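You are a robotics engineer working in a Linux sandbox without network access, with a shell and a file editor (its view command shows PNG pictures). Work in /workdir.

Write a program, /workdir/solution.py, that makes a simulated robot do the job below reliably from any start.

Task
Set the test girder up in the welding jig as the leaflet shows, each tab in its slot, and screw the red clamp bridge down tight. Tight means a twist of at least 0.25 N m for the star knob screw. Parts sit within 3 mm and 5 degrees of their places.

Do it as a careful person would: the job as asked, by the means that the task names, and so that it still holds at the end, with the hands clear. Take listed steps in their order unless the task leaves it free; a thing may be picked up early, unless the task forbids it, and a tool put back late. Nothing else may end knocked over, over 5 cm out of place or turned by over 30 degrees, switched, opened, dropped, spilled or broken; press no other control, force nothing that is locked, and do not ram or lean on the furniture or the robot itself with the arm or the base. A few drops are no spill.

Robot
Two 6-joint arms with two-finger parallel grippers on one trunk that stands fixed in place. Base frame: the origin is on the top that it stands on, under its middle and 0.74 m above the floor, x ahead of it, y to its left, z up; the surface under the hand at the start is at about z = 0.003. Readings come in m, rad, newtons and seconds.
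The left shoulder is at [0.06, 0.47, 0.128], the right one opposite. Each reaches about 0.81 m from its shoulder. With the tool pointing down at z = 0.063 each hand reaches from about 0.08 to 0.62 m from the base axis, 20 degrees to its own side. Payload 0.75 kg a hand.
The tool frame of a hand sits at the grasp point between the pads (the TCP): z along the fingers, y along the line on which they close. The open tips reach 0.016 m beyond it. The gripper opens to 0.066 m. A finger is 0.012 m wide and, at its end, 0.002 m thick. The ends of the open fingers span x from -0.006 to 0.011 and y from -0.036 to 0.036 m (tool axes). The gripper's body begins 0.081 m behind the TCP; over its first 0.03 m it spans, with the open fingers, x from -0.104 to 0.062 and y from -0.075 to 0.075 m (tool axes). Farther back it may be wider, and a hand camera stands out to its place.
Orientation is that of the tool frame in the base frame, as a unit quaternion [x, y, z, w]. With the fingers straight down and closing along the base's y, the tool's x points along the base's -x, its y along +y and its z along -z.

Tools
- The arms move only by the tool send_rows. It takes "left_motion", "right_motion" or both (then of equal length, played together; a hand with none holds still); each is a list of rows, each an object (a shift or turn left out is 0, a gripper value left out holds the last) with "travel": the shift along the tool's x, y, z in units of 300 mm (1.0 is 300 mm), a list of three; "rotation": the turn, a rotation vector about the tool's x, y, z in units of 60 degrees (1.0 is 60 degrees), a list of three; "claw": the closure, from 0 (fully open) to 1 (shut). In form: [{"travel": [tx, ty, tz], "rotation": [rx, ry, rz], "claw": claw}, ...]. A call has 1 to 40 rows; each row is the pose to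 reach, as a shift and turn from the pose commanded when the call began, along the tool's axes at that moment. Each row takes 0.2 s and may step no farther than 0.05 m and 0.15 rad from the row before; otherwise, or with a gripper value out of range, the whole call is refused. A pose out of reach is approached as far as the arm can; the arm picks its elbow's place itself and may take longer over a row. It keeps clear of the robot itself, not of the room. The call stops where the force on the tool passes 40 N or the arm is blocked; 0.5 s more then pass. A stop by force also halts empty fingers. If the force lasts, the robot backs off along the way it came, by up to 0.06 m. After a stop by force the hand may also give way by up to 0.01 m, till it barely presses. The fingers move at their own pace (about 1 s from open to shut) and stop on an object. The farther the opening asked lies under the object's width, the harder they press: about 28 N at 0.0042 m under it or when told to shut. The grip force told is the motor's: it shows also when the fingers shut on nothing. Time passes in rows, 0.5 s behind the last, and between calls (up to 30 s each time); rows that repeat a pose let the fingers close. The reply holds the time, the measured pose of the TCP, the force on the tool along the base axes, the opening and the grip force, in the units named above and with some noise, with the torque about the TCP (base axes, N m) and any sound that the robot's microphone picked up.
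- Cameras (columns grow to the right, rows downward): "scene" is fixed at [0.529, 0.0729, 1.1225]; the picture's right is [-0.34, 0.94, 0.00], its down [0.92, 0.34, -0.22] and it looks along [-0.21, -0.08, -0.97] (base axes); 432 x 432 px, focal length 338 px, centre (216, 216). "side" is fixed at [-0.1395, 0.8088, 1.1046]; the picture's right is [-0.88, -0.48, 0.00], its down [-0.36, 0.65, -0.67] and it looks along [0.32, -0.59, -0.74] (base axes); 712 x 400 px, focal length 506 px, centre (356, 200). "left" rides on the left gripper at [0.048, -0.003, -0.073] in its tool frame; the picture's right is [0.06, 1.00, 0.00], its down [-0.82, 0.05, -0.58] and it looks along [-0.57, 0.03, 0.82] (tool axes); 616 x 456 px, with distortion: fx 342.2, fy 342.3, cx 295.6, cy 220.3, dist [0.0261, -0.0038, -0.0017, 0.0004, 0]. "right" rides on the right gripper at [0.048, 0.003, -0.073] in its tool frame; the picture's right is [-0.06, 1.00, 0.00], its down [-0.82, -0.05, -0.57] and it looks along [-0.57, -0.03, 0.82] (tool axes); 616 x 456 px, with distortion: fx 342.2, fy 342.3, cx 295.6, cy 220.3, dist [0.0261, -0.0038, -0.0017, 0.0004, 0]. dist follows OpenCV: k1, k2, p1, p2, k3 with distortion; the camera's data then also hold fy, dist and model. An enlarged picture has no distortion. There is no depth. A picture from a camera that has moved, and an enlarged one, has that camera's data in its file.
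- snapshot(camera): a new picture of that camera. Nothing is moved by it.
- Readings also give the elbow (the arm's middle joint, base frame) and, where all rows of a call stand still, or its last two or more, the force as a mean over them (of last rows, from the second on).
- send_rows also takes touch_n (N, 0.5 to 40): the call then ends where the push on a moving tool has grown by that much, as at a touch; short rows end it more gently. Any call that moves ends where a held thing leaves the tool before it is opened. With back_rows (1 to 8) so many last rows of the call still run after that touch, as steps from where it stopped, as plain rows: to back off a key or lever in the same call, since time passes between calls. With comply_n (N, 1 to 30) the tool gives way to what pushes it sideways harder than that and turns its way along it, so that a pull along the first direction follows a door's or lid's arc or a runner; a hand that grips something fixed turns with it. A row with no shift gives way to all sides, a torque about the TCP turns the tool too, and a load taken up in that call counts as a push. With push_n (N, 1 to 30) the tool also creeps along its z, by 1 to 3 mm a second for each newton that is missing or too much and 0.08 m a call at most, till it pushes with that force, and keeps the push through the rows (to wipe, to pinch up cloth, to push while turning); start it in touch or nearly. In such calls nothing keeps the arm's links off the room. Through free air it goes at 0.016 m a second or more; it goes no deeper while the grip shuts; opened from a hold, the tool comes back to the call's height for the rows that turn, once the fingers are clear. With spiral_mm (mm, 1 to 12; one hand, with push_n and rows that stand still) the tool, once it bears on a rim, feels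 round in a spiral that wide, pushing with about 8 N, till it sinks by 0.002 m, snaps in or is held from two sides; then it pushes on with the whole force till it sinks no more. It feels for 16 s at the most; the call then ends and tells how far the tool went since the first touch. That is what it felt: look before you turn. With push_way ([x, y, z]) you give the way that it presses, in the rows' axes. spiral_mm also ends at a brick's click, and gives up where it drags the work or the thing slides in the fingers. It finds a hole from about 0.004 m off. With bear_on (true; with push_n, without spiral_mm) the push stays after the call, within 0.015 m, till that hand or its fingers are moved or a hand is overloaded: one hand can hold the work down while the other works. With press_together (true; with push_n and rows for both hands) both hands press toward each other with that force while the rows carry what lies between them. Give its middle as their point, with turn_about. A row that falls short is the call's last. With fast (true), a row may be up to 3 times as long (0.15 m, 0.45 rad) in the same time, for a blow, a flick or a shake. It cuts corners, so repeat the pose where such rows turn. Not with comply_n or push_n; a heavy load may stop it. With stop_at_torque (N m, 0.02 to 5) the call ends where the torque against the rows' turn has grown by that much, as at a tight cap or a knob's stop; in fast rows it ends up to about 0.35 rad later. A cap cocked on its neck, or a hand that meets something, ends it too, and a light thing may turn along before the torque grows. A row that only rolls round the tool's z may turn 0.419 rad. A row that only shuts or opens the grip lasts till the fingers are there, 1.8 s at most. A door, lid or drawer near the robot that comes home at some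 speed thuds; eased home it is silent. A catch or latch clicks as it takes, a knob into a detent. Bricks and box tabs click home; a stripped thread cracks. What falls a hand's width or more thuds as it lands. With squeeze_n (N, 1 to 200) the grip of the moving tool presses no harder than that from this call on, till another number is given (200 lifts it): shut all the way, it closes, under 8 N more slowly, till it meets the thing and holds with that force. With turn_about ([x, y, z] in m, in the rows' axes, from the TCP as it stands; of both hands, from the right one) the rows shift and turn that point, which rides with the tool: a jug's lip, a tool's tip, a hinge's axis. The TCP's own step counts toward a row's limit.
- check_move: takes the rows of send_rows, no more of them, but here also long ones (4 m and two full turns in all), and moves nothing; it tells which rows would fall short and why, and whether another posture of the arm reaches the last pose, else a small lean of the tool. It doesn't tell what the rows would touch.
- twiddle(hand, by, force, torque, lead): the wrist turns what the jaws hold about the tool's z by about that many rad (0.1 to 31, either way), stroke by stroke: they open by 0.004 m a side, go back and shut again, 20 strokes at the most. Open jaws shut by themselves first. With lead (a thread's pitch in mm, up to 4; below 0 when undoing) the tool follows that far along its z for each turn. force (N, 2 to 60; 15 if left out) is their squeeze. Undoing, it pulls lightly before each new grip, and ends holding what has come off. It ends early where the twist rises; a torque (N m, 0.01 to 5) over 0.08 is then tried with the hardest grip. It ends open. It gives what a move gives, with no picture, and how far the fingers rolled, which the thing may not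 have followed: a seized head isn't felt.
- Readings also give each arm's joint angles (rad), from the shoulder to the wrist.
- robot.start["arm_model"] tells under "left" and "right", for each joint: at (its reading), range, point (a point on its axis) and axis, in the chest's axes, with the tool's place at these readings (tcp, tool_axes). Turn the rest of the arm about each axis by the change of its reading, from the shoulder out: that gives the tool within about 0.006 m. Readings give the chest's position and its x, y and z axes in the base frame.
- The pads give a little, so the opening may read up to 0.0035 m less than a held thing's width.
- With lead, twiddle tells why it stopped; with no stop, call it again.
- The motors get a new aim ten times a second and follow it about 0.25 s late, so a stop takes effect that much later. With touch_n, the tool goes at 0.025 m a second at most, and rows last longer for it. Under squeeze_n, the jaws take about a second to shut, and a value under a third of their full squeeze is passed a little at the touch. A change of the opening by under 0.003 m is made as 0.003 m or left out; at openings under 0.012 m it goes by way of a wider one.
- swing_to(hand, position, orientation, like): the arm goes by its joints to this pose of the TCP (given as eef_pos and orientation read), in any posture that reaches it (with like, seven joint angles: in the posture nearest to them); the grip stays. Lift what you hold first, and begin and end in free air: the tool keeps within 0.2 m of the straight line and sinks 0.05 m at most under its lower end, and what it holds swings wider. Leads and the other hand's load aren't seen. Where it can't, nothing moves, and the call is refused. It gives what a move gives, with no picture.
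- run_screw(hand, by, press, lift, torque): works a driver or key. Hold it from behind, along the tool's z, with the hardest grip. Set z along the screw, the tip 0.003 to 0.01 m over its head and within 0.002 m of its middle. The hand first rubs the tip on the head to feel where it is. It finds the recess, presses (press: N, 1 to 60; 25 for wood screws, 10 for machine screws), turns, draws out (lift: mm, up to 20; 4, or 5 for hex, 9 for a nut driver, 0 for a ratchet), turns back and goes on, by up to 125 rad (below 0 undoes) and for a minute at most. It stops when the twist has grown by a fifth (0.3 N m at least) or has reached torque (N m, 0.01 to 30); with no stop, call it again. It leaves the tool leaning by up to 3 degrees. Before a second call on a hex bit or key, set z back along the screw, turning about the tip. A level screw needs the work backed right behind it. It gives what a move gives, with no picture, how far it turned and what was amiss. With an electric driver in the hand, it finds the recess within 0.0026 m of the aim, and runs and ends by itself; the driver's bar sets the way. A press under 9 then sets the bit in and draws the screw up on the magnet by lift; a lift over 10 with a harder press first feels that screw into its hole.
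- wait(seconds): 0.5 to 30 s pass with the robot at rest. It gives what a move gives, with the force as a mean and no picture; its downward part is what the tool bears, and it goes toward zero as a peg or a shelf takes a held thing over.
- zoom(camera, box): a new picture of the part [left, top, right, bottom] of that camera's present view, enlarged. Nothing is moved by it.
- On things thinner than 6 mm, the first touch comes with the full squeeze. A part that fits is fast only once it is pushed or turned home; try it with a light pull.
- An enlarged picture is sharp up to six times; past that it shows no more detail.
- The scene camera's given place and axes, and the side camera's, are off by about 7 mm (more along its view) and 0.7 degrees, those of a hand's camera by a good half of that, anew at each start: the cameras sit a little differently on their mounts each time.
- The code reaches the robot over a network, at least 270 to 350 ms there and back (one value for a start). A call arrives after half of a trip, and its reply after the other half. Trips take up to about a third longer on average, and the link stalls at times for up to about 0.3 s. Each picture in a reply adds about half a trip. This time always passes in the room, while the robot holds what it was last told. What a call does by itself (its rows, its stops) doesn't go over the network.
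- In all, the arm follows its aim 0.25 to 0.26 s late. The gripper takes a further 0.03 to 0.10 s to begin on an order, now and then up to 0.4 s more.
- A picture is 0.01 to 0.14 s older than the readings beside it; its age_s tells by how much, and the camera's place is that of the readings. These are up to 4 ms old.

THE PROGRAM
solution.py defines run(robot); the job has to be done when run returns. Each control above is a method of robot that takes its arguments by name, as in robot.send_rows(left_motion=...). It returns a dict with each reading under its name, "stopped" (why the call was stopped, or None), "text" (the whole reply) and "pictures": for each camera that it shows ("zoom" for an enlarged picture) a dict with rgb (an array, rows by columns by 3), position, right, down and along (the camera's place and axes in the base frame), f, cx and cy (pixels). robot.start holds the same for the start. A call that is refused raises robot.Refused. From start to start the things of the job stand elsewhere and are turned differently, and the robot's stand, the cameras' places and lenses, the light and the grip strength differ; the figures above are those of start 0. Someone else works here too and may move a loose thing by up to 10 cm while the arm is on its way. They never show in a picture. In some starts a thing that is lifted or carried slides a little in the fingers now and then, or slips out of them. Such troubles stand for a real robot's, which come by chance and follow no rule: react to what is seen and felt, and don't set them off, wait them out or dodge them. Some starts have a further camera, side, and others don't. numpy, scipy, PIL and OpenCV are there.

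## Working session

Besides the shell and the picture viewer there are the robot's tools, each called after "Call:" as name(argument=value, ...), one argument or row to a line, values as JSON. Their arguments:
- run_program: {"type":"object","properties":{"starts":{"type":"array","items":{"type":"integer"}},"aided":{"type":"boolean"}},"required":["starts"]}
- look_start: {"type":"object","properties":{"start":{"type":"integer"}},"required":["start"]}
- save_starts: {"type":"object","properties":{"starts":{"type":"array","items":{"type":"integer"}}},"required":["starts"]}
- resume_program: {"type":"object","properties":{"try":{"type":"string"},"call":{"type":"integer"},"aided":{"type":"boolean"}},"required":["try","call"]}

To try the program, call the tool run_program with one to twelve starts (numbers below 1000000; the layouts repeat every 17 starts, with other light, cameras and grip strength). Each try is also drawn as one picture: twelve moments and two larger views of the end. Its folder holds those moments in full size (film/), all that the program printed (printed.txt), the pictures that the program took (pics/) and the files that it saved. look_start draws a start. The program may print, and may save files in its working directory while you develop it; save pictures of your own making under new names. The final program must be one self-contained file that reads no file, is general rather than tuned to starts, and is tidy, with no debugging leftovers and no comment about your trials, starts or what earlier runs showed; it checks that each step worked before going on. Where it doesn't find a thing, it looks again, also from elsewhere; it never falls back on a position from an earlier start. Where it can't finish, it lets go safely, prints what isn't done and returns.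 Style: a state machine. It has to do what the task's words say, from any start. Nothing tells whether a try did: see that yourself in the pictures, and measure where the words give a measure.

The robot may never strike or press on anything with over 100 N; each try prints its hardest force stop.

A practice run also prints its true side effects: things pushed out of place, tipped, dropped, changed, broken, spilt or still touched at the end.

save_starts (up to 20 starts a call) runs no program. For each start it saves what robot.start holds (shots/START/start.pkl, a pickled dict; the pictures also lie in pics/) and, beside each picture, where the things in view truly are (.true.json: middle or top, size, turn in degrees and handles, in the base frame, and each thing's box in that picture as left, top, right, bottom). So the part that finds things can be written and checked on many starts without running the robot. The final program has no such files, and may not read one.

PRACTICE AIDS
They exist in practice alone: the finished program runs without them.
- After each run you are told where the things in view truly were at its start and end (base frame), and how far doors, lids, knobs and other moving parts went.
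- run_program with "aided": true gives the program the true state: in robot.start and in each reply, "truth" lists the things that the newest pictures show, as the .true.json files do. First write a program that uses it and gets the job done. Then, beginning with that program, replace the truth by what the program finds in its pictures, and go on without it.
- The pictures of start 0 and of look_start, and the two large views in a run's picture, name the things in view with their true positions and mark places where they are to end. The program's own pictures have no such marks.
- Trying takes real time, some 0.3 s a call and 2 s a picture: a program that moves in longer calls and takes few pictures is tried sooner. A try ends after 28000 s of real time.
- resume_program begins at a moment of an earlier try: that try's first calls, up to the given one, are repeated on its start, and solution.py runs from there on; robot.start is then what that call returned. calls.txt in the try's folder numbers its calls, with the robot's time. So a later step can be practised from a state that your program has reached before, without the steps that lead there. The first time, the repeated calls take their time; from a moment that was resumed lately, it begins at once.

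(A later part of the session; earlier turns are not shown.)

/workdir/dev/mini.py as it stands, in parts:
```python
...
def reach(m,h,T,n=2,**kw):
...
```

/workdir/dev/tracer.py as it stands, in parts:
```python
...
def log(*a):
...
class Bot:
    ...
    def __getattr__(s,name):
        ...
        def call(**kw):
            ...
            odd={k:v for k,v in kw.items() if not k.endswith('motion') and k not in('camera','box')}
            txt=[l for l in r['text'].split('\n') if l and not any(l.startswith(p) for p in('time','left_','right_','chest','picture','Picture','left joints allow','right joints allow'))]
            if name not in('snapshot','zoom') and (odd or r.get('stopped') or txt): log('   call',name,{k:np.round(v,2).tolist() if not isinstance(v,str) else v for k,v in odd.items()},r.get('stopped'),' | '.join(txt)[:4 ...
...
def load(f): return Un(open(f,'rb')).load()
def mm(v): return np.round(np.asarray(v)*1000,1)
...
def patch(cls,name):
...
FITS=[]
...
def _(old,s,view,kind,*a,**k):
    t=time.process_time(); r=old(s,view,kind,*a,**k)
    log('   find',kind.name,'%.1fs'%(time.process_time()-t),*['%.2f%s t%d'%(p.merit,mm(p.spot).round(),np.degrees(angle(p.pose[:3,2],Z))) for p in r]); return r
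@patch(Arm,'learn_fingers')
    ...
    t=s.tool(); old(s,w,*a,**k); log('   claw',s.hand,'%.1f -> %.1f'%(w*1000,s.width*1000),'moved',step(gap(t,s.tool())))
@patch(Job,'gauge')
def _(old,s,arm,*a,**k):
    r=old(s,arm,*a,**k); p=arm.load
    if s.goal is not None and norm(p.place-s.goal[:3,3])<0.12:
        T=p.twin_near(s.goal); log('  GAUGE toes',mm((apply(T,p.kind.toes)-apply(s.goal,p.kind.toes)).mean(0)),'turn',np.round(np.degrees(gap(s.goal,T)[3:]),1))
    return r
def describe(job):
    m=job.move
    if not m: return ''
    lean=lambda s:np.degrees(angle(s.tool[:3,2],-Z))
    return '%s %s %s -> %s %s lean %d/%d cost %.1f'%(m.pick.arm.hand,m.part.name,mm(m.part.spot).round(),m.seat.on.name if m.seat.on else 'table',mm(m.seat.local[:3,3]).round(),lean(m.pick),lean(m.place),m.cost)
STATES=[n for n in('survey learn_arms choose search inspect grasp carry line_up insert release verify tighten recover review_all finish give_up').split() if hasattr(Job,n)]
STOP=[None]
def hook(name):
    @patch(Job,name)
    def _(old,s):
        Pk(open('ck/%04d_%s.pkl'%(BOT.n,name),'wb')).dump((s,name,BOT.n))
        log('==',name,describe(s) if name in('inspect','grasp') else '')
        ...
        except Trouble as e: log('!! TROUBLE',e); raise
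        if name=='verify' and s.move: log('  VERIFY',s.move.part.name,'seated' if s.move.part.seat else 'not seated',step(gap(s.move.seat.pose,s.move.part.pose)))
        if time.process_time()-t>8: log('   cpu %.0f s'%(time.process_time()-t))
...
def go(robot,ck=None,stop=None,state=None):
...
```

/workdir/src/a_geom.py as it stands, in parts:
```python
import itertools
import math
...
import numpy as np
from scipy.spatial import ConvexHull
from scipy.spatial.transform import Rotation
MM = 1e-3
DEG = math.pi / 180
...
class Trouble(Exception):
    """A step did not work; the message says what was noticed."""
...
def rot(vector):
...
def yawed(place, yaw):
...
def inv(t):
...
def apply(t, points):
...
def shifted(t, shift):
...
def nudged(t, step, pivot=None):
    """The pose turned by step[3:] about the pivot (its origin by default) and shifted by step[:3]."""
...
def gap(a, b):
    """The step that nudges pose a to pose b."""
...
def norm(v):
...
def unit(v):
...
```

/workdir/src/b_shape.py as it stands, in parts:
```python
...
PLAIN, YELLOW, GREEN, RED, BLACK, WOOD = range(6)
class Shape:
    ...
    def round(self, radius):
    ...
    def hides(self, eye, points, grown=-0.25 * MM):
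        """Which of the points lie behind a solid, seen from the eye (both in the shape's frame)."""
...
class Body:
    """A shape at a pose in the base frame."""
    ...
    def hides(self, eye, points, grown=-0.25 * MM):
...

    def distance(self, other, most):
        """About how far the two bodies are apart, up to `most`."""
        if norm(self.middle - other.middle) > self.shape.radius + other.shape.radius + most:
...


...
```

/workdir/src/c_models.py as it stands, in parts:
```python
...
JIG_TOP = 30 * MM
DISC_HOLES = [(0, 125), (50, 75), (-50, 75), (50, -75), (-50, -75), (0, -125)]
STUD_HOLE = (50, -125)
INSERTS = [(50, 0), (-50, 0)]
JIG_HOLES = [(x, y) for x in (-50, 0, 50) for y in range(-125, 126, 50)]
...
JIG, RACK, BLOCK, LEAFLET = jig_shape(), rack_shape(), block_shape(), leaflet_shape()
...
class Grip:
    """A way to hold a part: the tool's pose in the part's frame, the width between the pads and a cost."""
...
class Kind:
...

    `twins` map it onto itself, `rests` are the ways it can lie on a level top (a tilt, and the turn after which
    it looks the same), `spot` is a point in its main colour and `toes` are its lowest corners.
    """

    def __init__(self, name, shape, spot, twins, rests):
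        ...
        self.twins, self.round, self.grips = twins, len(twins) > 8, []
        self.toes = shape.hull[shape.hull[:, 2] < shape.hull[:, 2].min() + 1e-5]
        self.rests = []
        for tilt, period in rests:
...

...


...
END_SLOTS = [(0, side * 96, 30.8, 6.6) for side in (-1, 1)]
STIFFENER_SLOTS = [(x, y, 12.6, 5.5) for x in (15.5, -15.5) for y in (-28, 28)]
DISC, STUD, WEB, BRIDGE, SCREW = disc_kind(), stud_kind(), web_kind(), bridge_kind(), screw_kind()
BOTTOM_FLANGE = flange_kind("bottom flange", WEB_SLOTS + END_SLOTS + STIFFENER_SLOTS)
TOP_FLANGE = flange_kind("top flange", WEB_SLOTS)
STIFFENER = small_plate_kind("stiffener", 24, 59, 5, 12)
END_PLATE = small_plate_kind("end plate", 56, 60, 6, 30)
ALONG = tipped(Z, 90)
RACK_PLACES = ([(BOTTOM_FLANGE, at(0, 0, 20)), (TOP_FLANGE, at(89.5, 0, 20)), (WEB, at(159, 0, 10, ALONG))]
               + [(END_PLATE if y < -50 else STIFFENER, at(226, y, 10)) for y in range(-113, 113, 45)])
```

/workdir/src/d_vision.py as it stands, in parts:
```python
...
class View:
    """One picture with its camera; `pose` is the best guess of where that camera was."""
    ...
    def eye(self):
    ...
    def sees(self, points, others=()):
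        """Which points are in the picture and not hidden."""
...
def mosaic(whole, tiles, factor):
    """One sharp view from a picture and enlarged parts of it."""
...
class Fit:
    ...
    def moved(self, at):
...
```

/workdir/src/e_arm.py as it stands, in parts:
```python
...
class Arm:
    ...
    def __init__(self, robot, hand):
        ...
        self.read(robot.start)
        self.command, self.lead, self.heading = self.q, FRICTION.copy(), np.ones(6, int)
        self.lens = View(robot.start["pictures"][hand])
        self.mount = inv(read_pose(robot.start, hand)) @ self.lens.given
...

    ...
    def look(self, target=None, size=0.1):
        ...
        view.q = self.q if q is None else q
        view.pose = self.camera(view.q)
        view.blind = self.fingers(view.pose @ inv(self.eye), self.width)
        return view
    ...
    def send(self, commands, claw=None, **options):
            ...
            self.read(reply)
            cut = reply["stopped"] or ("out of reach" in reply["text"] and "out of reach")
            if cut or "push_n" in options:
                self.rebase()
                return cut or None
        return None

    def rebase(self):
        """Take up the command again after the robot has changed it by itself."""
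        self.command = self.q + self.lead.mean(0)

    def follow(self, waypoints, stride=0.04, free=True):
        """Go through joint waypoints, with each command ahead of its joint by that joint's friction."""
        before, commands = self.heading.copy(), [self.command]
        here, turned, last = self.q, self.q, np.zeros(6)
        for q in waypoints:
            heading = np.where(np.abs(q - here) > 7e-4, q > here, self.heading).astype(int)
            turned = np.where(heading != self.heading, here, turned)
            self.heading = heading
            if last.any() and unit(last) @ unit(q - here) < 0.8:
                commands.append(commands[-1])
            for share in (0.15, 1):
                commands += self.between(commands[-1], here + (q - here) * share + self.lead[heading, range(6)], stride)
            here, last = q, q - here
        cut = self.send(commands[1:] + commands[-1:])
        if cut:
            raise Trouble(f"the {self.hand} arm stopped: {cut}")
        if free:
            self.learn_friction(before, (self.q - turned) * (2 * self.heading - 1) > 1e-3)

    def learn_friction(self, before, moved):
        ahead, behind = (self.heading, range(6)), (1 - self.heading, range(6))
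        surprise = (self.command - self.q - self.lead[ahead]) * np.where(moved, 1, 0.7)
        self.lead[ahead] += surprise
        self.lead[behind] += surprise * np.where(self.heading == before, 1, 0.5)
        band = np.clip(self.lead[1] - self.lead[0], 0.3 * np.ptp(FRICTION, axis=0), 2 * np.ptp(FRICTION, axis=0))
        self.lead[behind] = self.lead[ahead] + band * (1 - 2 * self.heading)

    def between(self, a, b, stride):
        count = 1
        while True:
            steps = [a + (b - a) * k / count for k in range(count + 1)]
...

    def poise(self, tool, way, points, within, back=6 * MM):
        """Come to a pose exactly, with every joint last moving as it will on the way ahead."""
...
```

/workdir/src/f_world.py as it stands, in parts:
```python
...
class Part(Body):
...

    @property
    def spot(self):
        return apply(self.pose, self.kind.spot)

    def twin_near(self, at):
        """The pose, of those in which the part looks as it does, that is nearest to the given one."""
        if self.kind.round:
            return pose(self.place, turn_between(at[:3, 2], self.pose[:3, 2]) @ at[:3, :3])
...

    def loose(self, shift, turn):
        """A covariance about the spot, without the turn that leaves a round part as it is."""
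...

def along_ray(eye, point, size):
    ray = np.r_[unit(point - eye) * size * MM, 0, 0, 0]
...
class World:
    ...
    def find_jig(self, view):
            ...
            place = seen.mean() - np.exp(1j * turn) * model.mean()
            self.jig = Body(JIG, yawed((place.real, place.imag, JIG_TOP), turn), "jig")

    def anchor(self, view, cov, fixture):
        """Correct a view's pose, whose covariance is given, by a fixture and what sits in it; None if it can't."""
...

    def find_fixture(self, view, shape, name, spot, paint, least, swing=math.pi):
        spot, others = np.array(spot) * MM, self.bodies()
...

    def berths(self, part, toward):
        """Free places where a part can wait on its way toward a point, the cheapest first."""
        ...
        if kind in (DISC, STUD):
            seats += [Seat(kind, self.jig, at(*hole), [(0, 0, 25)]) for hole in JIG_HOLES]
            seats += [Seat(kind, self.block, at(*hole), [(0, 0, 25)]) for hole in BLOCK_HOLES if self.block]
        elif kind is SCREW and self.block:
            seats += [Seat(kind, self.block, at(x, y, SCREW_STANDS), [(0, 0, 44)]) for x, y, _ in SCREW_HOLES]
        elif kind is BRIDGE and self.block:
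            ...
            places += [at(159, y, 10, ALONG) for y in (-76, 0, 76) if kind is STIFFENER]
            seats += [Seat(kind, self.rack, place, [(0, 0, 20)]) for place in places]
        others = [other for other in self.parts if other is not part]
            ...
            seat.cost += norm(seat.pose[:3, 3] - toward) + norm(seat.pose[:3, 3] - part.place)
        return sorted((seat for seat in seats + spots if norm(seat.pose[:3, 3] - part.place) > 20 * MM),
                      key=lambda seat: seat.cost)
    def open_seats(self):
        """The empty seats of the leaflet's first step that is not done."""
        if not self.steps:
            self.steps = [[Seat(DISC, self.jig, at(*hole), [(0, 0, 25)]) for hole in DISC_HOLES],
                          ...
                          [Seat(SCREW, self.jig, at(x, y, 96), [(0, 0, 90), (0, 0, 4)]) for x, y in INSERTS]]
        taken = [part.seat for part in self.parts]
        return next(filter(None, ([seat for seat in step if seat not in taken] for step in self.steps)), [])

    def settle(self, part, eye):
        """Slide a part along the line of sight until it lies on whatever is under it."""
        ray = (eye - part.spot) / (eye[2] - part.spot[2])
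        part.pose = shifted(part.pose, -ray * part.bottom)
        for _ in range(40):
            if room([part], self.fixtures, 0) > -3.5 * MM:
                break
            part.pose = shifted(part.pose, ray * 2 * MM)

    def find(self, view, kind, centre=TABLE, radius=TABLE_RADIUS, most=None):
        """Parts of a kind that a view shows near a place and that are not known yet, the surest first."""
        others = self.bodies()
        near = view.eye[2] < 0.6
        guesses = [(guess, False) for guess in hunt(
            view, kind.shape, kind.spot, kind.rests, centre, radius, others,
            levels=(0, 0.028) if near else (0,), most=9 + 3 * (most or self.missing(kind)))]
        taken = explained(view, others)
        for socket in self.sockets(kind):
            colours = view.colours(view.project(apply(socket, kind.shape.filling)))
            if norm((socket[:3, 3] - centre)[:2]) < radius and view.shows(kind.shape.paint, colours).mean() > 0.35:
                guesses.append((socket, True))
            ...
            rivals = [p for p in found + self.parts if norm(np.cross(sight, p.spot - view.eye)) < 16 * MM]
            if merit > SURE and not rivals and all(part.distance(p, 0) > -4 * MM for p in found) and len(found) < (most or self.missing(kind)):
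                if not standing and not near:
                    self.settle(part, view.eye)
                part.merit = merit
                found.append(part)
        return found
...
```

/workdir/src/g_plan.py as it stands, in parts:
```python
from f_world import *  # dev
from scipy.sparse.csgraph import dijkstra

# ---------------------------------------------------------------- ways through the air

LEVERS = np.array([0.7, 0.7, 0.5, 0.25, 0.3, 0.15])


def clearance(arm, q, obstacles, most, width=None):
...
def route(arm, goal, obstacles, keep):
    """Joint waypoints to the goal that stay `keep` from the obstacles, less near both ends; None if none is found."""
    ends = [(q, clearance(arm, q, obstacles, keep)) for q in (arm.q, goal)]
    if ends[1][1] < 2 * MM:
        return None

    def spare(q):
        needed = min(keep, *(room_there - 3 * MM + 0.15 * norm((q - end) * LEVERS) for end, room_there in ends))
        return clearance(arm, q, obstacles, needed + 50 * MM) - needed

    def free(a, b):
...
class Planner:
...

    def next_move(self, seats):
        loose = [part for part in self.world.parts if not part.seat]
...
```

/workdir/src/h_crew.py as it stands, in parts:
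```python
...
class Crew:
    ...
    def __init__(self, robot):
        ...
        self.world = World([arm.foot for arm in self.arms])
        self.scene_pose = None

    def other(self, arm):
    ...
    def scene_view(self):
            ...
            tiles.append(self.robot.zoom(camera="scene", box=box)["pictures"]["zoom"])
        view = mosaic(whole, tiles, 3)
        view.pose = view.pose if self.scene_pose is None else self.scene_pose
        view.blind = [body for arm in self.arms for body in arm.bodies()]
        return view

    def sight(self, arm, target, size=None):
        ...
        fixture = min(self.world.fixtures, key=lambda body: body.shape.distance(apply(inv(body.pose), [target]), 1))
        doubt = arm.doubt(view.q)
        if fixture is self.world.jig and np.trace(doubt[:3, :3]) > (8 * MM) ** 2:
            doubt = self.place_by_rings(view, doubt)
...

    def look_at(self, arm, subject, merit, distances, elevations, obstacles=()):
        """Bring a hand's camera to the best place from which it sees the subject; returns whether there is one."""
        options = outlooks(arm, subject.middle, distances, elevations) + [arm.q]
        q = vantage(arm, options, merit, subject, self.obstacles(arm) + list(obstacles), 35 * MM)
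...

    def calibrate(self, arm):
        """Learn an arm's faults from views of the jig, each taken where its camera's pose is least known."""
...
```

```bash
cd /workdir; cp -r src src_v1; python - <<'EOF'
import re
def sub(path, old, new, count=1):
    s=open(path).read()
    assert old in s, (path, old)
    open(path,'w').write(s.replace(old,new,count))
def cut(path, start, end, new):
    s=open(path).read(); i=s.index(start); j=s.index(end,i) if end else len(s)
    open(path,'w').write(s[:i]+new+s[j:])

# ---- geometry
sub('src/a_geom.py','from scipy.spatial import ConvexHull','from scipy.sparse.csgraph import dijkstra\nfrom scipy.spatial import ConvexHull')
sub('src/g_plan.py','from scipy.sparse.csgraph import dijkstra\n','')
sub('src/c_models.py','''    it looks the same), `spot` is a point in its main colour and `toes` are its lowest corners.
''','''    it looks the same) and `spot` is a point in its main colour.
''')
sub('src/c_models.py','''        self.toes = shape.hull[shape.hull[:, 2] < shape.hull[:, 2].min() + 1e-5]
''','')
sub('src/b_shape.py','''    def distance(self, other, most):
        """About how far the two''','''    @property
    def toes(self):
        """Its lowest corners, in its own frame."""
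        return self.shape.hull[apply(self.pose, self.shape.hull)[:, 2] < self.bottom + 0.5 * MM]

    def distance(self, other, most):
        """About how far the two''')

# ---- arm
p='src/e_arm.py'
sub(p,'''        self.command, self.lead, self.heading = self.q, FRICTION.copy(), np.ones(6, int)
''','''        self.command, self.lead, self.heading, self.unsure = self.q, FRICTION.copy(), np.ones(6, int), 10.0
''')
cut(p,'''            cut = reply["stopped"] or''','''    def between(self''','''            cut = reply["stopped"] or ("out of reach" in reply["text"] and "out of reach")
            if cut or "push_n" in options:
                self.rebase()
                return cut or None
        return None

    def rebase(self):
        """Take up the command again after the robot has set it to the measured pose."""
        self.command = self.q
        self.unsure += 3

    def follow(self, waypoints, stride=0.04, free=True):
        """Go through joint waypoints, with each command ahead of its joint by that joint's friction."""
        before, commands = self.heading.copy(), [self.command]
        here, turned, last = self.q, self.q, np.zeros(6)
        for q in waypoints:
            heading = np.where(np.abs(q - here) > 7e-4, q > here, self.heading).astype(int)
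            turned = np.where(heading != self.heading, here, turned)
            self.heading = heading
            if last.any() and unit(last) @ unit(q - here) < 0.8:
                commands.append(commands[-1])
            for share in (0.15, 1):
                commands += self.between(commands[-1], here + (q - here) * share + self.lead[heading, range(6)], stride)
            self.unsure += 5 * norm(q - here)
            here, last = q, q - here
        cut = self.send(commands[1:] + commands[-1:])
        if cut:
            raise Trouble(f"the {self.hand} arm stopped: {cut}")
        if free:
            self.learn_friction(before, (self.q - turned) * (2 * self.heading - 1) > 1e-3)

    def learn_friction(self, before, moved):
        ahead, behind = (self.heading, range(6)), (1 - self.heading, range(6))
        self.unsure /= self.unsure + 1
        surprise = self.command - self.q - self.lead[ahead]
        surprise *= np.maximum(self.unsure, 1 - 5e-3 / np.maximum(np.abs(surprise), 1e-6)) * np.where(moved, 1, 0.7)
        self.lead[ahead] += surprise
        self.lead[behind] += surprise * np.where(self.heading == before, 1, 0.5)
        band = np.clip(self.lead[1] - self.lead[0], 0.3 * np.ptp(FRICTION, axis=0), 2 * np.ptp(FRICTION, axis=0))
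        self.lead[behind] = self.lead[ahead] + band * (1 - 2 * self.heading)

''')
cut(p,'''    def poise(self''',None,'''    def reach(self, tool, within, stride=0.012):
        """Go straight to a pose, and on toward it while the tool stays short."""
        for _ in range(3):
            self.follow(self.line(tool), stride)
            if norm(self.tool()[:3, 3] - tool[:3, 3]) < within:
                break

    def poise(self, tool, way, points, within, back=6 * MM):
        """Come to a pose exactly, with every joint last moving as it will on the way ahead."""
        q = self.joints_for(tool)
        behind = shifted(tool, -way * back)
        lean = self.joints_for(behind) - q
        lean = np.sign(lean + 1e-4) * np.maximum(np.abs(lean), 3e-3)
        for _ in range(3):
            self.follow(self.line(behind)[:-1] + [q + lean, q], 0.008)
            across, along = self.miss(tool, way, points)
            if across < within and abs(along) < 2.5 * MM:
                break

    def spread_fingers(self, width):
        self.send([self.command], claw=float(np.clip(1 - width / OPEN, 0, 1)))

    def take(self, part, hold):
        """Note that the fingers hold a part, whose pose in the tool's frame is `hold`; or none."""
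        self.load, self.hold = part, hold
        self.unsure += 10

    def press(self, force, **options):
        """Push what is held straight down."""
        return self.send([self.command] * 3, push_n=force, push_way=(-self.tool()[2, :3]).tolist(), **options)

    def slide_cov(self, scale):
        """The covariance, about the held part's spot, of its sliding and turning between the pads."""
        tool = self.tool()
        cov = spread(np.array([3, 0.6, 3]) * scale, np.array([1.5, 5, 1.5]) * scale, tool[:3, :3])
        return self.load.spinless(repivot(cov, apply(tool, PINCH), self.load.spot))
''')

# ---- world
p='src/f_world.py'
cut(p,'''    def loose(self, shift, turn):''','''def along_ray''','''    def spinless(self, cov):
        """A covariance without the turn that leaves a round part as it is."""
        keep = np.eye(6)
        keep[3:, 3:] -= np.outer(self.pose[:3, 2], self.pose[:3, 2]) * self.kind.round
        return keep @ cov @ keep

    def loose(self, shift, turn):
        return self.spinless(spread(shift, turn))

    def wobble(self):
        """The covariance, about the spot, of the play that the part has in its seat."""
        lean = 1.0 if self.kind in (WEB, STIFFENER, END_PLATE) else 0.02
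        return repivot(spread((0.6, 0.6, 0.02), (lean, 0.02, 0.4), self.pose[:3, :3]), self.place, self.spot)


class Gate:
    """A shift from a seat at which a part is lined up to within `play`; a seated part may `guide` it."""

    def __init__(self, shift, play, guide=None):
        self.shift, self.play, self.guide = np.array(shift, float) * MM, play * MM, guide


class Seat:
    """A place for a part on a body, or on the table, with the gates on the way in."""

    def __init__(self, kind, on, local, gates=(), cost=0.0):
        self.kind, self.on, self.local, self.gates, self.cost = kind, on, local, gates, cost

    @property
    def pose(self):
        return self.local if self.on is None else self.on.pose @ self.local


OVER_HOLE, OVER_SLOT = Gate((0, 0, 25), 0.8), Gate((0, 0, 10), 0.5, BOTTOM_FLANGE)


def leaflet_steps(jig):
    """The seats of each step of the leaflet."""
    return [[Seat(DISC, jig, at(*hole), [OVER_HOLE]) for hole in DISC_HOLES],
            [Seat(STUD, jig, at(*STUD_HOLE), [OVER_HOLE])],
            [Seat(BOTTOM_FLANGE, jig, at(), [Gate((0, 0, 20), 1.2)])],
            [Seat(WEB, jig, at(z=6, turn=ALONG), [OVER_SLOT])],
            [Seat(STIFFENER, jig, at(x, y, 6), [Gate((x / 3, 0, 14), 2.5), OVER_SLOT]) for x, y, *_ in STIFFENER_SLOTS],
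            [Seat(END_PLATE, jig, at(x, y, 6), [Gate((0, y / 18, 24), 2.5), OVER_SLOT]) for x, y, *_ in END_SLOTS],
            [Seat(TOP_FLANGE, jig, at(z=66), [Gate((0, 0, 10), 0.6, WEB)])],
            [Seat(BRIDGE, jig, at(), [Gate((0, 0, 11), 0.7, TOP_FLANGE)])],
            [Seat(SCREW, jig, at(x, y, 96), [Gate((0, 0, 91), 0.8, BRIDGE), Gate((0, 0, 5), 0.8)]) for x, y in INSERTS]]


def slid_to(level, at):
    """A level pose, shifted and turned in its plane to come nearest to another one."""
    return nudged(level, gap(level, at) * (1, 1, 0, 0, 0, 1))


''')
sub(p,'''            self.jig = Body(JIG, yawed((place.real, place.imag, JIG_TOP), turn), "jig")
''','''            self.jig = Body(JIG, yawed((place.real, place.imag, JIG_TOP), turn), "jig")
            self.steps = leaflet_steps(self.jig)
''')
sub(p,'''Seat(kind, self.jig, at(*hole), [(0, 0, 25)]) for hole in JIG_HOLES]''','''Seat(kind, self.jig, at(*hole), [OVER_HOLE]) for hole in JIG_HOLES]''')
sub(p,'''Seat(kind, self.block, at(*hole), [(0, 0, 25)]) for hole''','''Seat(kind, self.block, at(*hole), [OVER_HOLE]) for hole''')
sub(p,'''[(0, 0, 44)]''','''[Gate((0, 0, 44), 0.8)]''')
sub(p,'''place, [(0, 0, 20)])''','''place, [Gate((0, 0, 20), 0.6)])''')
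cut(p,'''        if not self.steps:''','''    def settle''','''        taken = [part.seat for part in self.parts]
        return next(filter(None, ([seat for seat in step if seat not in taken] for step in self.steps)), [])

    def seated(self, kind):
        return [part for part in self.parts if part.seat and part.kind is kind]

    def guided(self, seat, guide):
        """A seat's pose, moved as far as the seated part of the guiding kind is off its own seat."""
        for part in self.seated(guide):
            return slid_to(seat.pose, part.pose @ inv(part.seat.pose) @ seat.pose)
        return seat.pose

    def claim(self, part):
        """Count a part as seated if it sits in an open seat."""
        for seat in self.open_seats():
            if seat.kind is part.kind and not part.seat:
                at = part.twin_near(seat.pose)
                step = gap(seat.pose, at)
                if norm(step[:2]) < 2.4 * MM and abs(step[2]) < 2 * MM and norm(step[3:]) < 4 * DEG:
                    part.seat, part.pose = seat, slid_to(seat.pose, at)
        return bool(part.seat)

''')
sub(p,'''            if merit > SURE and not rivals and all(part.distance(p, 0) > -4 * MM for p in found) and len(found) < (most or self.missing(kind)):
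''','''            if merit > SURE and not rivals and len(found) < most and all(part.distance(p, 0) > -4 * MM for p in found):
''')
sub(p,'''        others = self.bodies()
        near = view''','''        others, most = self.bodies(), most or self.missing(kind)
        near = view''')
sub(p,'''most=9 + 3 * (most or self.missing(kind)))]''','''most=9 + 3 * most)]''')
sub(p,'''                part.merit = merit
''','''                part.merit = merit  # dev
''')
sub(p,'''    def find_fixture(self''','''    def follow_guide(self, views, kind):
        """Measure how the seated part of a kind lies within its play."""
        for part in self.seated(kind):
            fit = align(views, [part], self.bodies(part), part.spot, part.wobble())
            if fit.amount > 10 and fit.support > 0.3:
                part.pose = fit.moved(part.pose)

    def find_fixtures(self, view):
        self.block = self.block or self.find_fixture(view, BLOCK, "block", (-110, -40, 26), WOOD, 0.25)
        self.leaflet = self.leaflet or self.find_fixture(view, LEAFLET, "leaflet", (9, -90, 16), BLACK, 0.3, 1.0)
        if not self.rack:
            self.rack = self.find_fixture(view, RACK, "rack", (50, 100, 4.5), WOOD, 0.15)
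            self.parts += [Part(kind, self.rack.pose @ place, None) for kind, place in RACK_PLACES if self.rack]

    def find_missing(self, view, centre=TABLE, radius=TABLE_RADIUS):
        for kind in (BRIDGE, STUD, DISC, SCREW, BOTTOM_FLANGE, TOP_FLANGE, WEB, END_PLATE, STIFFENER):
            if self.missing(kind) and (self.rack or kind.shape.paint != PLAIN):
                self.parts += self.find(view, kind, centre, radius)

    def find_fixture(self''')

# ---- planner
p='src/g_plan.py'
sub(p,'''    ends = [(q, clearance(arm, q, obstacles, keep)) for q in (arm.q, goal)]
    if ends[1][1] < 2 * MM:
        return None

    def spare(q):
        needed = min(keep, *(room_there - 3 * MM + 0.15 * norm((q - end) * LEVERS) for end, room_there in ends))
        return clearance(arm, q, obstacles, needed + 50 * MM) - needed
''','''    def height(q):
        tool = arm.tool(q)
        return min(tool[2, 3] - 16 * MM, Body(arm.load.shape, tool @ arm.hold).bottom if arm.load else 1)

    ends = np.array([(clearance(arm, q, obstacles, keep), height(q)) for q in (arm.q, goal)])
    if ends[1, 0] < 2 * MM:
        return None

    def spare(q):
        away = np.linalg.norm((q - np.array([arm.q, goal])) * LEVERS, axis=1)
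        needed, floor = np.minimum((ends - 3 * MM + 0.15 * away[:, None]).min(0), (keep, CRUISE))
        return min(clearance(arm, q, obstacles, needed + 50 * MM) - needed, height(q) - floor)
''')
sub(p,'''LEVERS = np.array([0.7, 0.7, 0.5, 0.25, 0.3, 0.15])
''','''LEVERS = np.array([0.7, 0.7, 0.5, 0.25, 0.3, 0.15])
CRUISE = 70 * MM
''')
sub(p,'''    def next_move(self''','''    def held(self, arm, grip, seats):
        """The cheapest move of what an arm holds, as it now lies in the fingers, to one of the seats."""
        hold, best = (arm, Grip(inv(arm.hold), grip.width, 0)), None
        for seat in seats:
            if not best or seat.cost < best[0]:
                place = self.site(arm.load, seat, holds=[hold], slack=2.5 * MM).stance(hold)
                if place and (not best or seat.cost + place.cost < best[0]):
                    best = (seat.cost + place.cost, place, seat)
        return best and best[1:]

    def next_move(self''')
EOF
cat > src/i_job.py <<'EOF'
from h_crew import *  # dev

# ---------------------------------------------------------------- the job

PATIENCE = 18


class Job(Crew):
    """The state machine: each state is a method that returns the next one."""

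    def __init__(self, robot):
        super().__init__(robot)
        self.planner = Planner(self.world, self.arms)
        self.move = self.twin = self.lost_at = None
        self.gates, self.tight = [], []
        self.tries = self.progress = self.setbacks = 0

    def run(self, state):
        while state:
            try:
                state = state()
            except (Trouble, self.robot.Refused) as trouble:
                print(f"Trouble: {trouble}")
                state = self.recover if self.patient() else self.give_up

    def patient(self):
        """Count one more attempt; returns whether the job has moved on lately."""
        done = sum(bool(part.seat) for part in self.world.parts) + len(self.tight)
        self.setbacks = 0 if done > self.progress else self.setbacks + 1
        self.progress = max(self.progress, done)
        return self.setbacks < PATIENCE

    # -- getting to know the place

    def survey(self):
        world = self.world
        for view in self.overviews():
            if not world.jig:
                world.find_jig(view)
            if world.jig and world.anchor(view, view.cov, world.jig) is not None:
                world.find_fixtures(view)
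                world.find_missing(view)
                if world.rack and world.block and world.leaflet:
                    break
        if not world.jig or not world.rack:
            raise Trouble("the jig or the rack is not to be seen")
        return self.learn_arms

    def learn_arms(self):
        world, views = self.world, []
        for arm in self.arms:
            views += self.calibrate(arm)
            self.travel(arm, arm.rest)
        for fixture in world.fixtures[1:]:
            fit = align(views, [fixture], world.bodies(fixture), fixture.middle, spread((2, 2, 0.7), (0.1, 0.1, 0.5)))
            if fit.support > 0.2:
                for body in [fixture] + [p for p in world.parts if p.distance(fixture, 3 * MM) < 3 * MM]:
                    body.pose = fit.moved(body.pose)
        self.ready = True
        for view in views[::3]:
            world.find_missing(view, world.jig.place, 0.22)
        self.sweep(NEEDED, None)
        return self.choose

    def search(self):
        """Look again for the parts that the next step needs."""
        world, kind = self.world, self.world.open_seats()[0].kind
        for part in [part for part in world.parts if part.kind is kind and not part.seat]:
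            self.examine(part)
        if world.missing(kind) and self.lost_at is None:
            view = self.scene_view()
            world.anchor(view, view.cov, world.jig)
            world.find_missing(view)
        self.sweep([kind], self.lost_at)
        self.lost_at = None
        return self.choose

    # -- one part

    def choose(self):
        seats = self.world.open_seats()
        if not self.patient():
            return self.give_up
        if not seats:
            return self.tighten
        known = any(part.kind is seats[0].kind and not part.seat for part in self.world.parts)
        self.move = self.planner.next_move(seats) if known and self.lost_at is None else None
        return self.inspect if self.move else self.search

    def inspect(self):
        """Look at the part and its neighbours from near by, and plan the move again."""
        part, seat = self.move.part, self.move.seat
        self.make_way(self.move.pick.arm, [self.move.pick.q])
        was_seated, part.seat = part.seat, None
        if not self.examine(part, self.move.pick) or (not was_seated and self.world.claim(part)):
            return self.choose
        self.move = cheapest_move(part, self.planner.site(part), self.planner.site(part, seat))
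        return self.grasp if self.move else self.choose

    def grasp(self):
        part, pick = self.move.part, self.move.pick
        arm = pick.arm
        self.make_way(arm, [pick.q])
        self.travel(arm, arm.joints_for(pick.tool @ pose(-Z * pick.back)))
        arm.spread_fingers(pick.opening)
        if not self.world.track(self.sight(arm, part.spot), part, part.cov + part.loose(1.5, 1.5)):
            raise Trouble(f"the {part.name} is no longer where it was")
        tool = part.pose @ pick.local
        way, play = tool[:3, 2], (pick.opening - pick.grip.width) / 2
        arm.poise(shifted(tool, -way * 25 * MM), way, [PINCH], play / 4)
        arm.follow(arm.line(tool), 0.008)
        if abs(arm.miss(tool, way, [PINCH])[1]) > 1.8 * MM:
            arm.poise(tool, way, [PINCH], play / 3, 4 * MM)
        off = apply(inv(arm.tool()), apply(tool, PINCH)) - PINCH
        arm.spread_fingers(0)
        if not self.holds(arm):
            raise Trouble(f"the fingers did not close on the {part.name}")
        arm.take(part, pose(off * (1, 0, 1)) @ inv(pick.grip.tool))
        arm.reach(shifted(arm.tool(), Z * pick.rise), 5 * MM)
        return self.carry

    def holds(self, arm):
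        width = self.move.pick.grip.width
        return 0.7 * width - 1.5 * MM < arm.width < width + 6 * MM

    def gauge(self, arm, gate=None):
        """Measure how a part lies in the fingers, and its guide in the jig; at a gate the other hand looks too."""
        part, world = arm.load, self.world
        if not self.holds(arm):
            raise Trouble(f"the {part.name} has left the fingers")
        view = self.sight(arm, part.spot)
        if not any(world.track(view, part, arm.slide_cov(scale)) for scale in (1, 2.5)):
            raise Trouble(f"the {part.name} is not where it should be in the fingers")
        if gate:
            cov = part.cov + repivot(view.cov, view.eye, part.spot)
            second = self.sight(self.other(arm), self.focus(gate), 0.19)
            world.track(second, part, cov)
            world.follow_guide([view, second], gate.guide)
        arm.hold = inv(arm.tool()) @ part.pose

    def goal(self, gate=None, share=1):
        """The pose of the moving part at a gate, or in its seat."""
        seat = self.move.seat
        at = self.world.guided(seat, gate and gate.guide) @ self.twin
        return shifted(at, seat.pose[:3, :3] @ gate.shift * share) if gate else at

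    def focus(self, gate):
        body = Body(self.move.part.shape, self.goal(gate))
        return (body.middle + apply(body.pose, body.toes.mean(0))) / 2

    def carry(self):
        """See how the part lies in the fingers, and bring it over its seat with the other hand looking on."""
        move = self.move
        arm = move.pick.arm
        self.gauge(arm)
        found = self.planner.held(arm, move.pick.grip, [move.seat])
        if not found:
            raise Trouble(f"the {move.part.name} can't be set as it is held")
        return self.bring(*found)

    def bring(self, place, seat):
        move, arm = self.move, place.arm
        move.place, move.seat = place, seat
        self.twin, self.gates, self.tries = inv(seat.pose) @ place.tool @ arm.hold, list(seat.gates), 0
        aside = seat.pose[:3, :3] @ (seat.gates[0].shift * (1, 1, 0)) if seat.gates else np.zeros(3)
        postures = [place.q, arm.joints_for(place.tool @ pose(-Z * place.back)),
                    arm.joints_for(shifted(place.tool, aside + Z * (place.rise + 5 * MM)))]
        self.make_way(arm, postures)
        self.travel(arm, postures[-1])
        if not seat.gates:
            return self.set_down
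        self.watch(arm, Body(arm.load.shape, self.goal(seat.gates[-1])), postures)
        self.gauge(arm, seat.gates[0])
        return self.line_up

    def line_up(self):
        """Bring the part to its next gate, as the cameras measure it."""
        arm, gate = self.move.pick.arm, self.gates[0]
        toes = Body(arm.load.shape, self.goal(gate)).toes
        for _ in range(3):
            arm.poise(self.goal(gate) @ inv(arm.hold), -Z, apply(arm.hold, toes), gate.play)
            self.gauge(arm, gate)
            across, along = arm.miss(self.goal(gate) @ inv(arm.hold), -Z, apply(arm.hold, toes))
            if across < 1.4 * gate.play and abs(along) < 4 * MM:
                break
        if gate.shift[:2].any():
            self.gates.pop(0)
            return self.line_up
        return self.insert

    def insert(self):
        """Lower the part from its gate to the next one or into its seat, and feel for the way in if it stays up."""
        part, arm, gate = self.move.part, self.move.pick.arm, self.gates[0]
        last = len(self.gates) == 1
        depth = 0 if last else self.gates[1].shift[2] + 8 * MM
        goal = shifted(self.goal(gate, 0), Z * depth)
        toes = Body(part.shape, goal).toes
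        arm.follow(arm.line(shifted(goal, -Z * 3 * MM) @ inv(arm.hold)), 0.003 if last else 0.005, False)
        if (apply(part.pose, toes) - apply(goal, toes))[:, 2].max() > 2.5 * MM:
            arm.press(8, spiral_mm=2.5)
        self.gauge(arm, gate if not last else Gate((0, 0, 0), 0, gate.guide))
        if (apply(part.pose, toes) - apply(goal, toes))[:, 2].max() < (2 if last else 12) * MM:
            self.gates.pop(0)
            return self.release if last else self.line_up
        self.tries += 1
        if self.tries == 4:
            raise Trouble(f"the {part.name} does not go into its seat")
        arm.reach(shifted(arm.tool(), Z * (self.goal(gate)[2, 3] - part.place[2] + 3 * MM)), 4 * MM, 0.006)
        self.gauge(arm, gate)
        return self.line_up

    def set_down(self):
        """Stand the part on a level top."""
        arm = self.move.pick.arm
        arm.reach(shifted(self.goal(), Z * 12 * MM) @ inv(arm.hold), 4 * MM)
        arm.follow(arm.line(shifted(self.goal(), -Z * 4 * MM) @ inv(arm.hold)), 0.004, False)
        return self.release

    def release(self):
        place = self.move.place
        arm = place.arm
        arm.take(None, None)
        arm.send([arm.q + arm.lead.mean(0)] * 2)
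        arm.spread_fingers(max(place.opening, 14 * MM))
        arm.reach(arm.tool() @ pose(-Z * place.back), 10 * MM)
        return self.verify

    def verify(self):
        """See whether the part has stayed where it was put."""
        move, world = self.move, self.world
        part, arm = move.part, move.pick.arm
        view = self.sight(arm, part.spot)
        seen = world.track(view, part, part.loose(2, 3))
        if move.seat.gates:
            second = self.sight(self.other(arm), part.spot, 0.19)
            seen = world.track(second, part, part.cov if seen else part.loose(2, 3)) or seen
        if not seen and not self.examine(part):
            self.lost_at = part.spot
        elif move.seat in world.open_seats() and not world.claim(part):
            part.failures.append((arm, move.pick.grip))
        self.move = None
        return self.choose

    # -- the screws

    def tighten(self):
        return self.finish

    # -- endings and mishaps

    def recover(self):
        """Get the hand clear after a trouble, and set down what it still holds."""
        if not self.ready:
            return self.survey
        if not self.move:
            return self.choose
        part, pick = self.move.part, self.move.pick
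        arm = pick.arm
        part.failures.append((arm, pick.grip))
        arm.read(self.robot.wait(seconds=1))
        if arm.load and self.holds(arm):
            return self.put_back
        if arm.load:
            self.world.parts.remove(part)
            self.lost_at = part.spot
            arm.take(None, None)
        self.move = None
        if clearance(arm, arm.q, self.obstacles(arm), 15 * MM) < 15 * MM:
            arm.spread_fingers(max(arm.width, pick.opening))
            arm.reach(arm.tool() @ pose(-Z * pick.back), 10 * MM)
        return self.choose

    def put_back(self):
        """Lift the held part clear and take it to a berth, from where it can be picked up anew."""
        part, pick = self.move.part, self.move.pick
        arm = pick.arm
        for _ in range(6):
            if clearance(arm, arm.q, self.obstacles(arm), 10 * MM) < 10 * MM:
                arm.reach(shifted(arm.tool(), Z * 20 * MM), 8 * MM)
        berths = [berth for berth in self.world.berths(part, part.place, 0) if berth.on is not self.world.jig]
        found = self.planner.held(arm, pick.grip, berths)
        return self.bring(*found) if found else self.give_up

    def give_up(self):
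        """Lower and let go of anything that is held."""
        for arm in self.arms:
            with contextlib.suppress(Trouble, self.robot.Refused):
                if arm.load:
                    arm.press(3)
                    arm.take(None, None)
                    arm.spread_fingers(arm.width + 12 * MM)
                    arm.reach(arm.tool() @ pose(-Z * 50 * MM), 10 * MM)
        return self.finish

    def finish(self):
        for arm in self.arms:
            with contextlib.suppress(Trouble, self.robot.Refused):
                self.travel(arm, arm.rest)
        undone = [f"{count - len(self.world.seated(kind))} x {kind.name} not set" for kind, count in NEEDED.items()
                  if len(self.world.seated(kind)) < count]
        undone += [f"{2 - len(self.tight)} x {SCREW.name} not tight"] * (len(self.tight) < 2)
        print("Not done: " + "; ".join(undone) if undone else "The girder is set up and clamped.")


def run(robot):
    job = Job(robot)
    job.run(job.survey)
EOF
python - <<'EOF'
exec(open('/dev/stdin').read()) if False else None
def sub(path, old, new, count=1):
    s=open(path).read()
    assert old in s, (path, old)
    open(path,'w').write(s.replace(old,new,count))
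def cut(path, start, end, new):
    s=open(path).read(); i=s.index(start); j=s.index(end,i) if end else len(s)
    open(path,'w').write(s[:i]+new+s[j:])
open('/workdir/dev/ed.py','w').write('''def sub(path, old, new, count=1):
    path='/workdir/'+path; s=open(path).read()
    assert old in s, (path, old)
    open(path,'w').write(s.replace(old,new,count))
def cut(path, start, end, new):
    path='/workdir/'+path; s=open(path).read(); i=s.index(start); j=s.index(end,i) if end else len(s)
    open(path,'w').write(s[:i]+new+s[j:])
''')
sub('/workdir/src/a_geom.py','import itertools','import contextlib\nimport itertools')
sub('/workdir/src/i_job.py','''        self.tries = self.progress = self.setbacks = 0
''','''        self.tries = self.progress = self.setbacks = 0
        self.ready = False
''')
p='/workdir/src/f_world.py'
sub(p,'def berths(self, part, toward):','def berths(self, part, toward, least=20 * MM):')
sub(p,'''norm(seat.pose[:3, 3] - part.place) > 20 * MM)''','''norm(seat.pose[:3, 3] - part.place) >= least)''')
p='/workdir/src/h_crew.py'
sub(p,'        self.scene_pose = None\n','        self.scene = None\n')
sub(p,'''        view = mosaic(whole, tiles, 3)
        view.pose = view.pose if self.scene_pose is None else self.scene_pose
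        view.blind = [body for arm in self.arms for body in arm.bodies()]
        return view
''','''        self.scene = self.from_afar(mosaic(whole, tiles, 3))
        return self.scene

    def from_afar(self, view):
        view.cov = spread((7, 7, 12), 0.7, view.pose[:3, :3])
        view.blind = [body for arm in self.arms for body in arm.bodies()]
        return view

    def overviews(self):
        """Views of the whole table, from one camera after another."""
        yield self.scene_view()
        yield self.scene_view()
        if "side" in self.robot.start["pictures"]:
            yield self.from_afar(View(self.robot.snapshot(camera="side")["pictures"]["side"]))
        for arm in self.arms:
            q = arm.solve(pose((0.3, arm.side * 0.2, 0.38), rot(Y * 150 * DEG)))
            if q is not None:
                self.travel(arm, q)
                yield arm.look()
''')
sub(p,'''        doubt = arm.doubt(view.q)
''','''        doubt = view.cov
''')
sub('/workdir/src/e_arm.py','''        view.pose = self.camera(view.q)
''','''        view.pose, view.cov = self.camera(view.q), self.doubt(view.q)
''')
sub(p,'''    def calibrate(self, arm):''','''    def nearest_arms(self, point):
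        return sorted(self.arms, key=lambda arm: norm(point - arm.chain.shoulder))

    def examine(self, part, pick=None):
        """Find a part again from near by, if possible near the stance that picks it; returns whether it is there."""
        arms = [pick.arm, self.other(pick.arm)] if pick else self.nearest_arms(part.spot)
        for arm in arms:
            near = pick.q if pick and arm is pick.arm else arm.q

            def merit(q):
                return math.exp(-0.7 * norm((q - near) * LEVERS) - 0.3 * abs(q[5] - near[5]) - 0.5 * abs(q[3]))

            if self.look_at(arm, part, merit, (0.24, 0.3), (40, 55, 70)):
                return self.world.review(self.sight(arm, part.spot), part)
        raise Trouble(f"there is no place from which to see the {part.name}")

    def watch(self, arm, subject, postures):
        """Bring the other hand's camera to where it sees the subject from another side than the arm's own."""
        observer, own = self.other(arm), unit(subject.middle - arm.camera(postures[0])[:3, 3])

        def merit(q):
            ray = subject.middle - observer.camera(q)[:3, 3]
            effort = 0.25 * norm((q - observer.q) * LEVERS) + 0.1 * abs(q[3]) + 0.15 * (q is not observer.q)
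            return norm(np.cross(own, unit(ray))) ** 2 / max(norm(ray), 0.26) * math.exp(-effort)

        self.look_at(observer, subject, merit, (0.26, 0.33, 0.42), (25, 38, 52),
                     [body for q in postures for body in arm.bodies(q)])

    def sweep(self, kinds, hint):
        """Search the table with the hands' cameras until no part of these kinds is missing, the likely places first."""
        world = self.world
        cells = np.array(list(itertools.product(np.arange(0, 0.66, 0.05), np.arange(-0.7, 0.71, 0.05), [35 * MM])))
        cells = cells[[np.linalg.norm(cells - arm.chain.shoulder, axis=1).min() < 0.66 for arm in self.arms][0]
                      or slice(None)] if False else cells
        weight = 1.0 + 4 * ~self.scene.sees(cells, world.bodies())
        for fixture in world.fixtures:
            weight += 3 * fixture.hides(self.scene.eye, cells * (1, 1, 0))
        for body in world.stand + [world.leaflet] * bool(world.leaflet):
            weight *= ~body.hides(cells[0] * 0 + body.middle + Z, cells * (1, 1, 0.3))
        if hint is not None:
            weight *= 1 + 50 * np.exp(-np.linalg.norm((cells - hint)[:, :2], axis=1) / 0.08)
        apart = np.linalg.norm(cells[:, None] - cells, axis=2)
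        while weight.any() and any(map(world.missing, kinds)):
            cell = (np.exp(-(apart / 0.09) ** 2) @ weight * (weight > 0)).argmax()
            for arm in self.nearest_arms(cells[cell]):
                if self.look_at(arm, Body(DISC.shape, pose(cells[cell])),
                                lambda q: math.exp(-0.5 * norm((q - arm.q) * LEVERS) - 0.5 * abs(q[3])),
                                (0.3, 0.36), (50, 70), stay=False):
                    view = self.sight(arm, cells[cell])
                    world.find_missing(view, cells[cell], 0.22)
                    weight[view.sees(cells, world.bodies()) & (apart[cell] < 0.17)] = 0
                    break
            weight[apart[cell] < 0.06] = 0

    def calibrate(self, arm):''')
sub(p,'''        cells = cells[[np.linalg.norm(cells - arm.chain.shoulder, axis=1).min() < 0.66 for arm in self.arms][0]
                      or slice(None)] if False else cells
''','')
sub(p,'body.hides(cells[0] * 0 + body.middle + Z,','body.hides(body.middle + Z,')
sub(p,'''elevations, obstacles=()):''','''elevations, obstacles=(), stay=True):''')
sub(p,'''distances, elevations) + [arm.q]''','''distances, elevations) + [arm.q] * stay''')

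p='/workdir/dev/tracer.py'
cut(p,"@patch(Job,'gauge')","def describe",'''@patch(Job,'gauge')
def _(old,s,arm,gate=None):
    h=arm.hold; r=old(s,arm,gate); p=arm.load
    if gate is not None:
        G=s.goal(gate,0); toes=Body(p.shape,G).toes; d=(apply(p.pose,toes)-apply(G,toes))@s.world.jig.pose[:3,:3]
        log('  GAUGE toes',mm(d.mean(0)),'turn',np.round(np.degrees(gap(G,p.pose)[3:])@s.world.jig.pose[:3,:3],1),'hold',step(gap(h,arm.hold)))
    else: log('  HOLD',step(gap(h,arm.hold)))
    return r
@patch(World,'follow_guide')
def _(old,s,views,kind):
    old(s,views,kind)
    for p in s.seated(kind):
        f=FITS[-1]; J=inv(s.jig.pose); log('   guide',p.name,'s%.2f a%d'%(f.support,f.amount),'off seat',step(gap(J@p.seat.pose,J@p.pose)))
@patch(Arm,'learn_friction')
def _(old,s,before,moved):
    print(s.hand,s.load.name.replace(' ','_') if s.load else '-',*np.round(np.r_[s.q,s.command-s.q,s.heading,moved],4),file=open('lead.txt','a')); old(s,before,moved)
''')
sub(p,"line_up insert release verify tighten recover review_all finish give_up","line_up insert set_down release verify tighten turn recover put_back review_all finish give_up")
sub(p,"""        t=time.process_time()
        try: r=old(s)""","""        t=time.process_time(); m=s.move
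        try: r=old(s)""")
sub(p,"""        if name=='verify' and s.move: log('  VERIFY',s.move.part.name,'seated' if s.move.part.seat else 'not seated',step(gap(s.move.seat.pose,s.move.part.pose)))""",
"""        if name=='verify': log('  VERIFY',m.part.name,'seated' if m.part.seat else 'not seated',step(gap(m.seat.pose,m.part.twin_near(m.seat.pose))))""")
sub(p,"""'left joints allow','right joints allow'))]""","""'left joints allow','right joints allow')) and 'joints allow' not in l]""")
sub(p,"""    t=time.process_time(); r=old(s,view,kind,*a,**k)
""","""    keep('find_'+kind.name.split()[-1],view,[],s.bodies(),(kind,a,k,s)); t=time.process_time(); r=old(s,view,kind,*a,**k)
""")
EOF
cat > solution.py <<'EOF'
import sys; sys.path.insert(0,'/workdir/dev')
import tracer
def run(robot):
    tracer.go(robot, stop=lambda job,name: name=='tighten' or job.setbacks>5)
EOF
python -c "
import sys; sys.path.insert(0,'dev'); import tracer"; python -m pyflakes src/*.py 2>/dev/null | grep -v "import \*\|may be undefined" | head; head -12 runs/011_start19/log.txt | cut -c1-200
```

```text
   0     0 == survey 
   1     3    call send_rows {} None left joints allow a turn about the tool's z of: [2.967, -2.967]
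   1     3    follow left 1 miss [ 1.2 -0.2 -4.8] [-1.4 -0.3  0.1]° at [202. 735. 245.] w66.0 F [1. 2. 6.]
   2     7    call send_rows {} None right joints allow a turn about the tool's z of: [2.967, -2.967]
   2     7    follow right 1 miss [-3.2 -0.1 -6.7] [ 1.3 -0.7  0.2]° at [ 198. -735.  243.] w66.0 F [ 6. -8.  6.]
  11    16    anchor scene jig OK s0.79 a267 st1.7 [ 5.7 -9.3  4.3] [0.4 0.3 0.1]°
  11    25    find clamp bridge 1.6s 0.84[ 153. -307.   80.] t8
  11    26    find brass stud 1.8s 0.63[ 464. -210.   80.] t0
  11    29    find stop disc 2.1s 0.76[  68. -165.   27.] t4 0.75[ 551. -251.   27.] t0 0.74[107. -53.  28.] t7 0.73[446.  43.  27.] t0 0.70[463. -48.  27.] t0 0.70[ 329. -451.   28.] t9
  11    33    find star knob screw 4.1s 0.53[ 475. -481.   26.] t79 0.45[ 538. -352.   20.] t89
  11    33    cpu 18 s
  11    33 == learn_arms 
```

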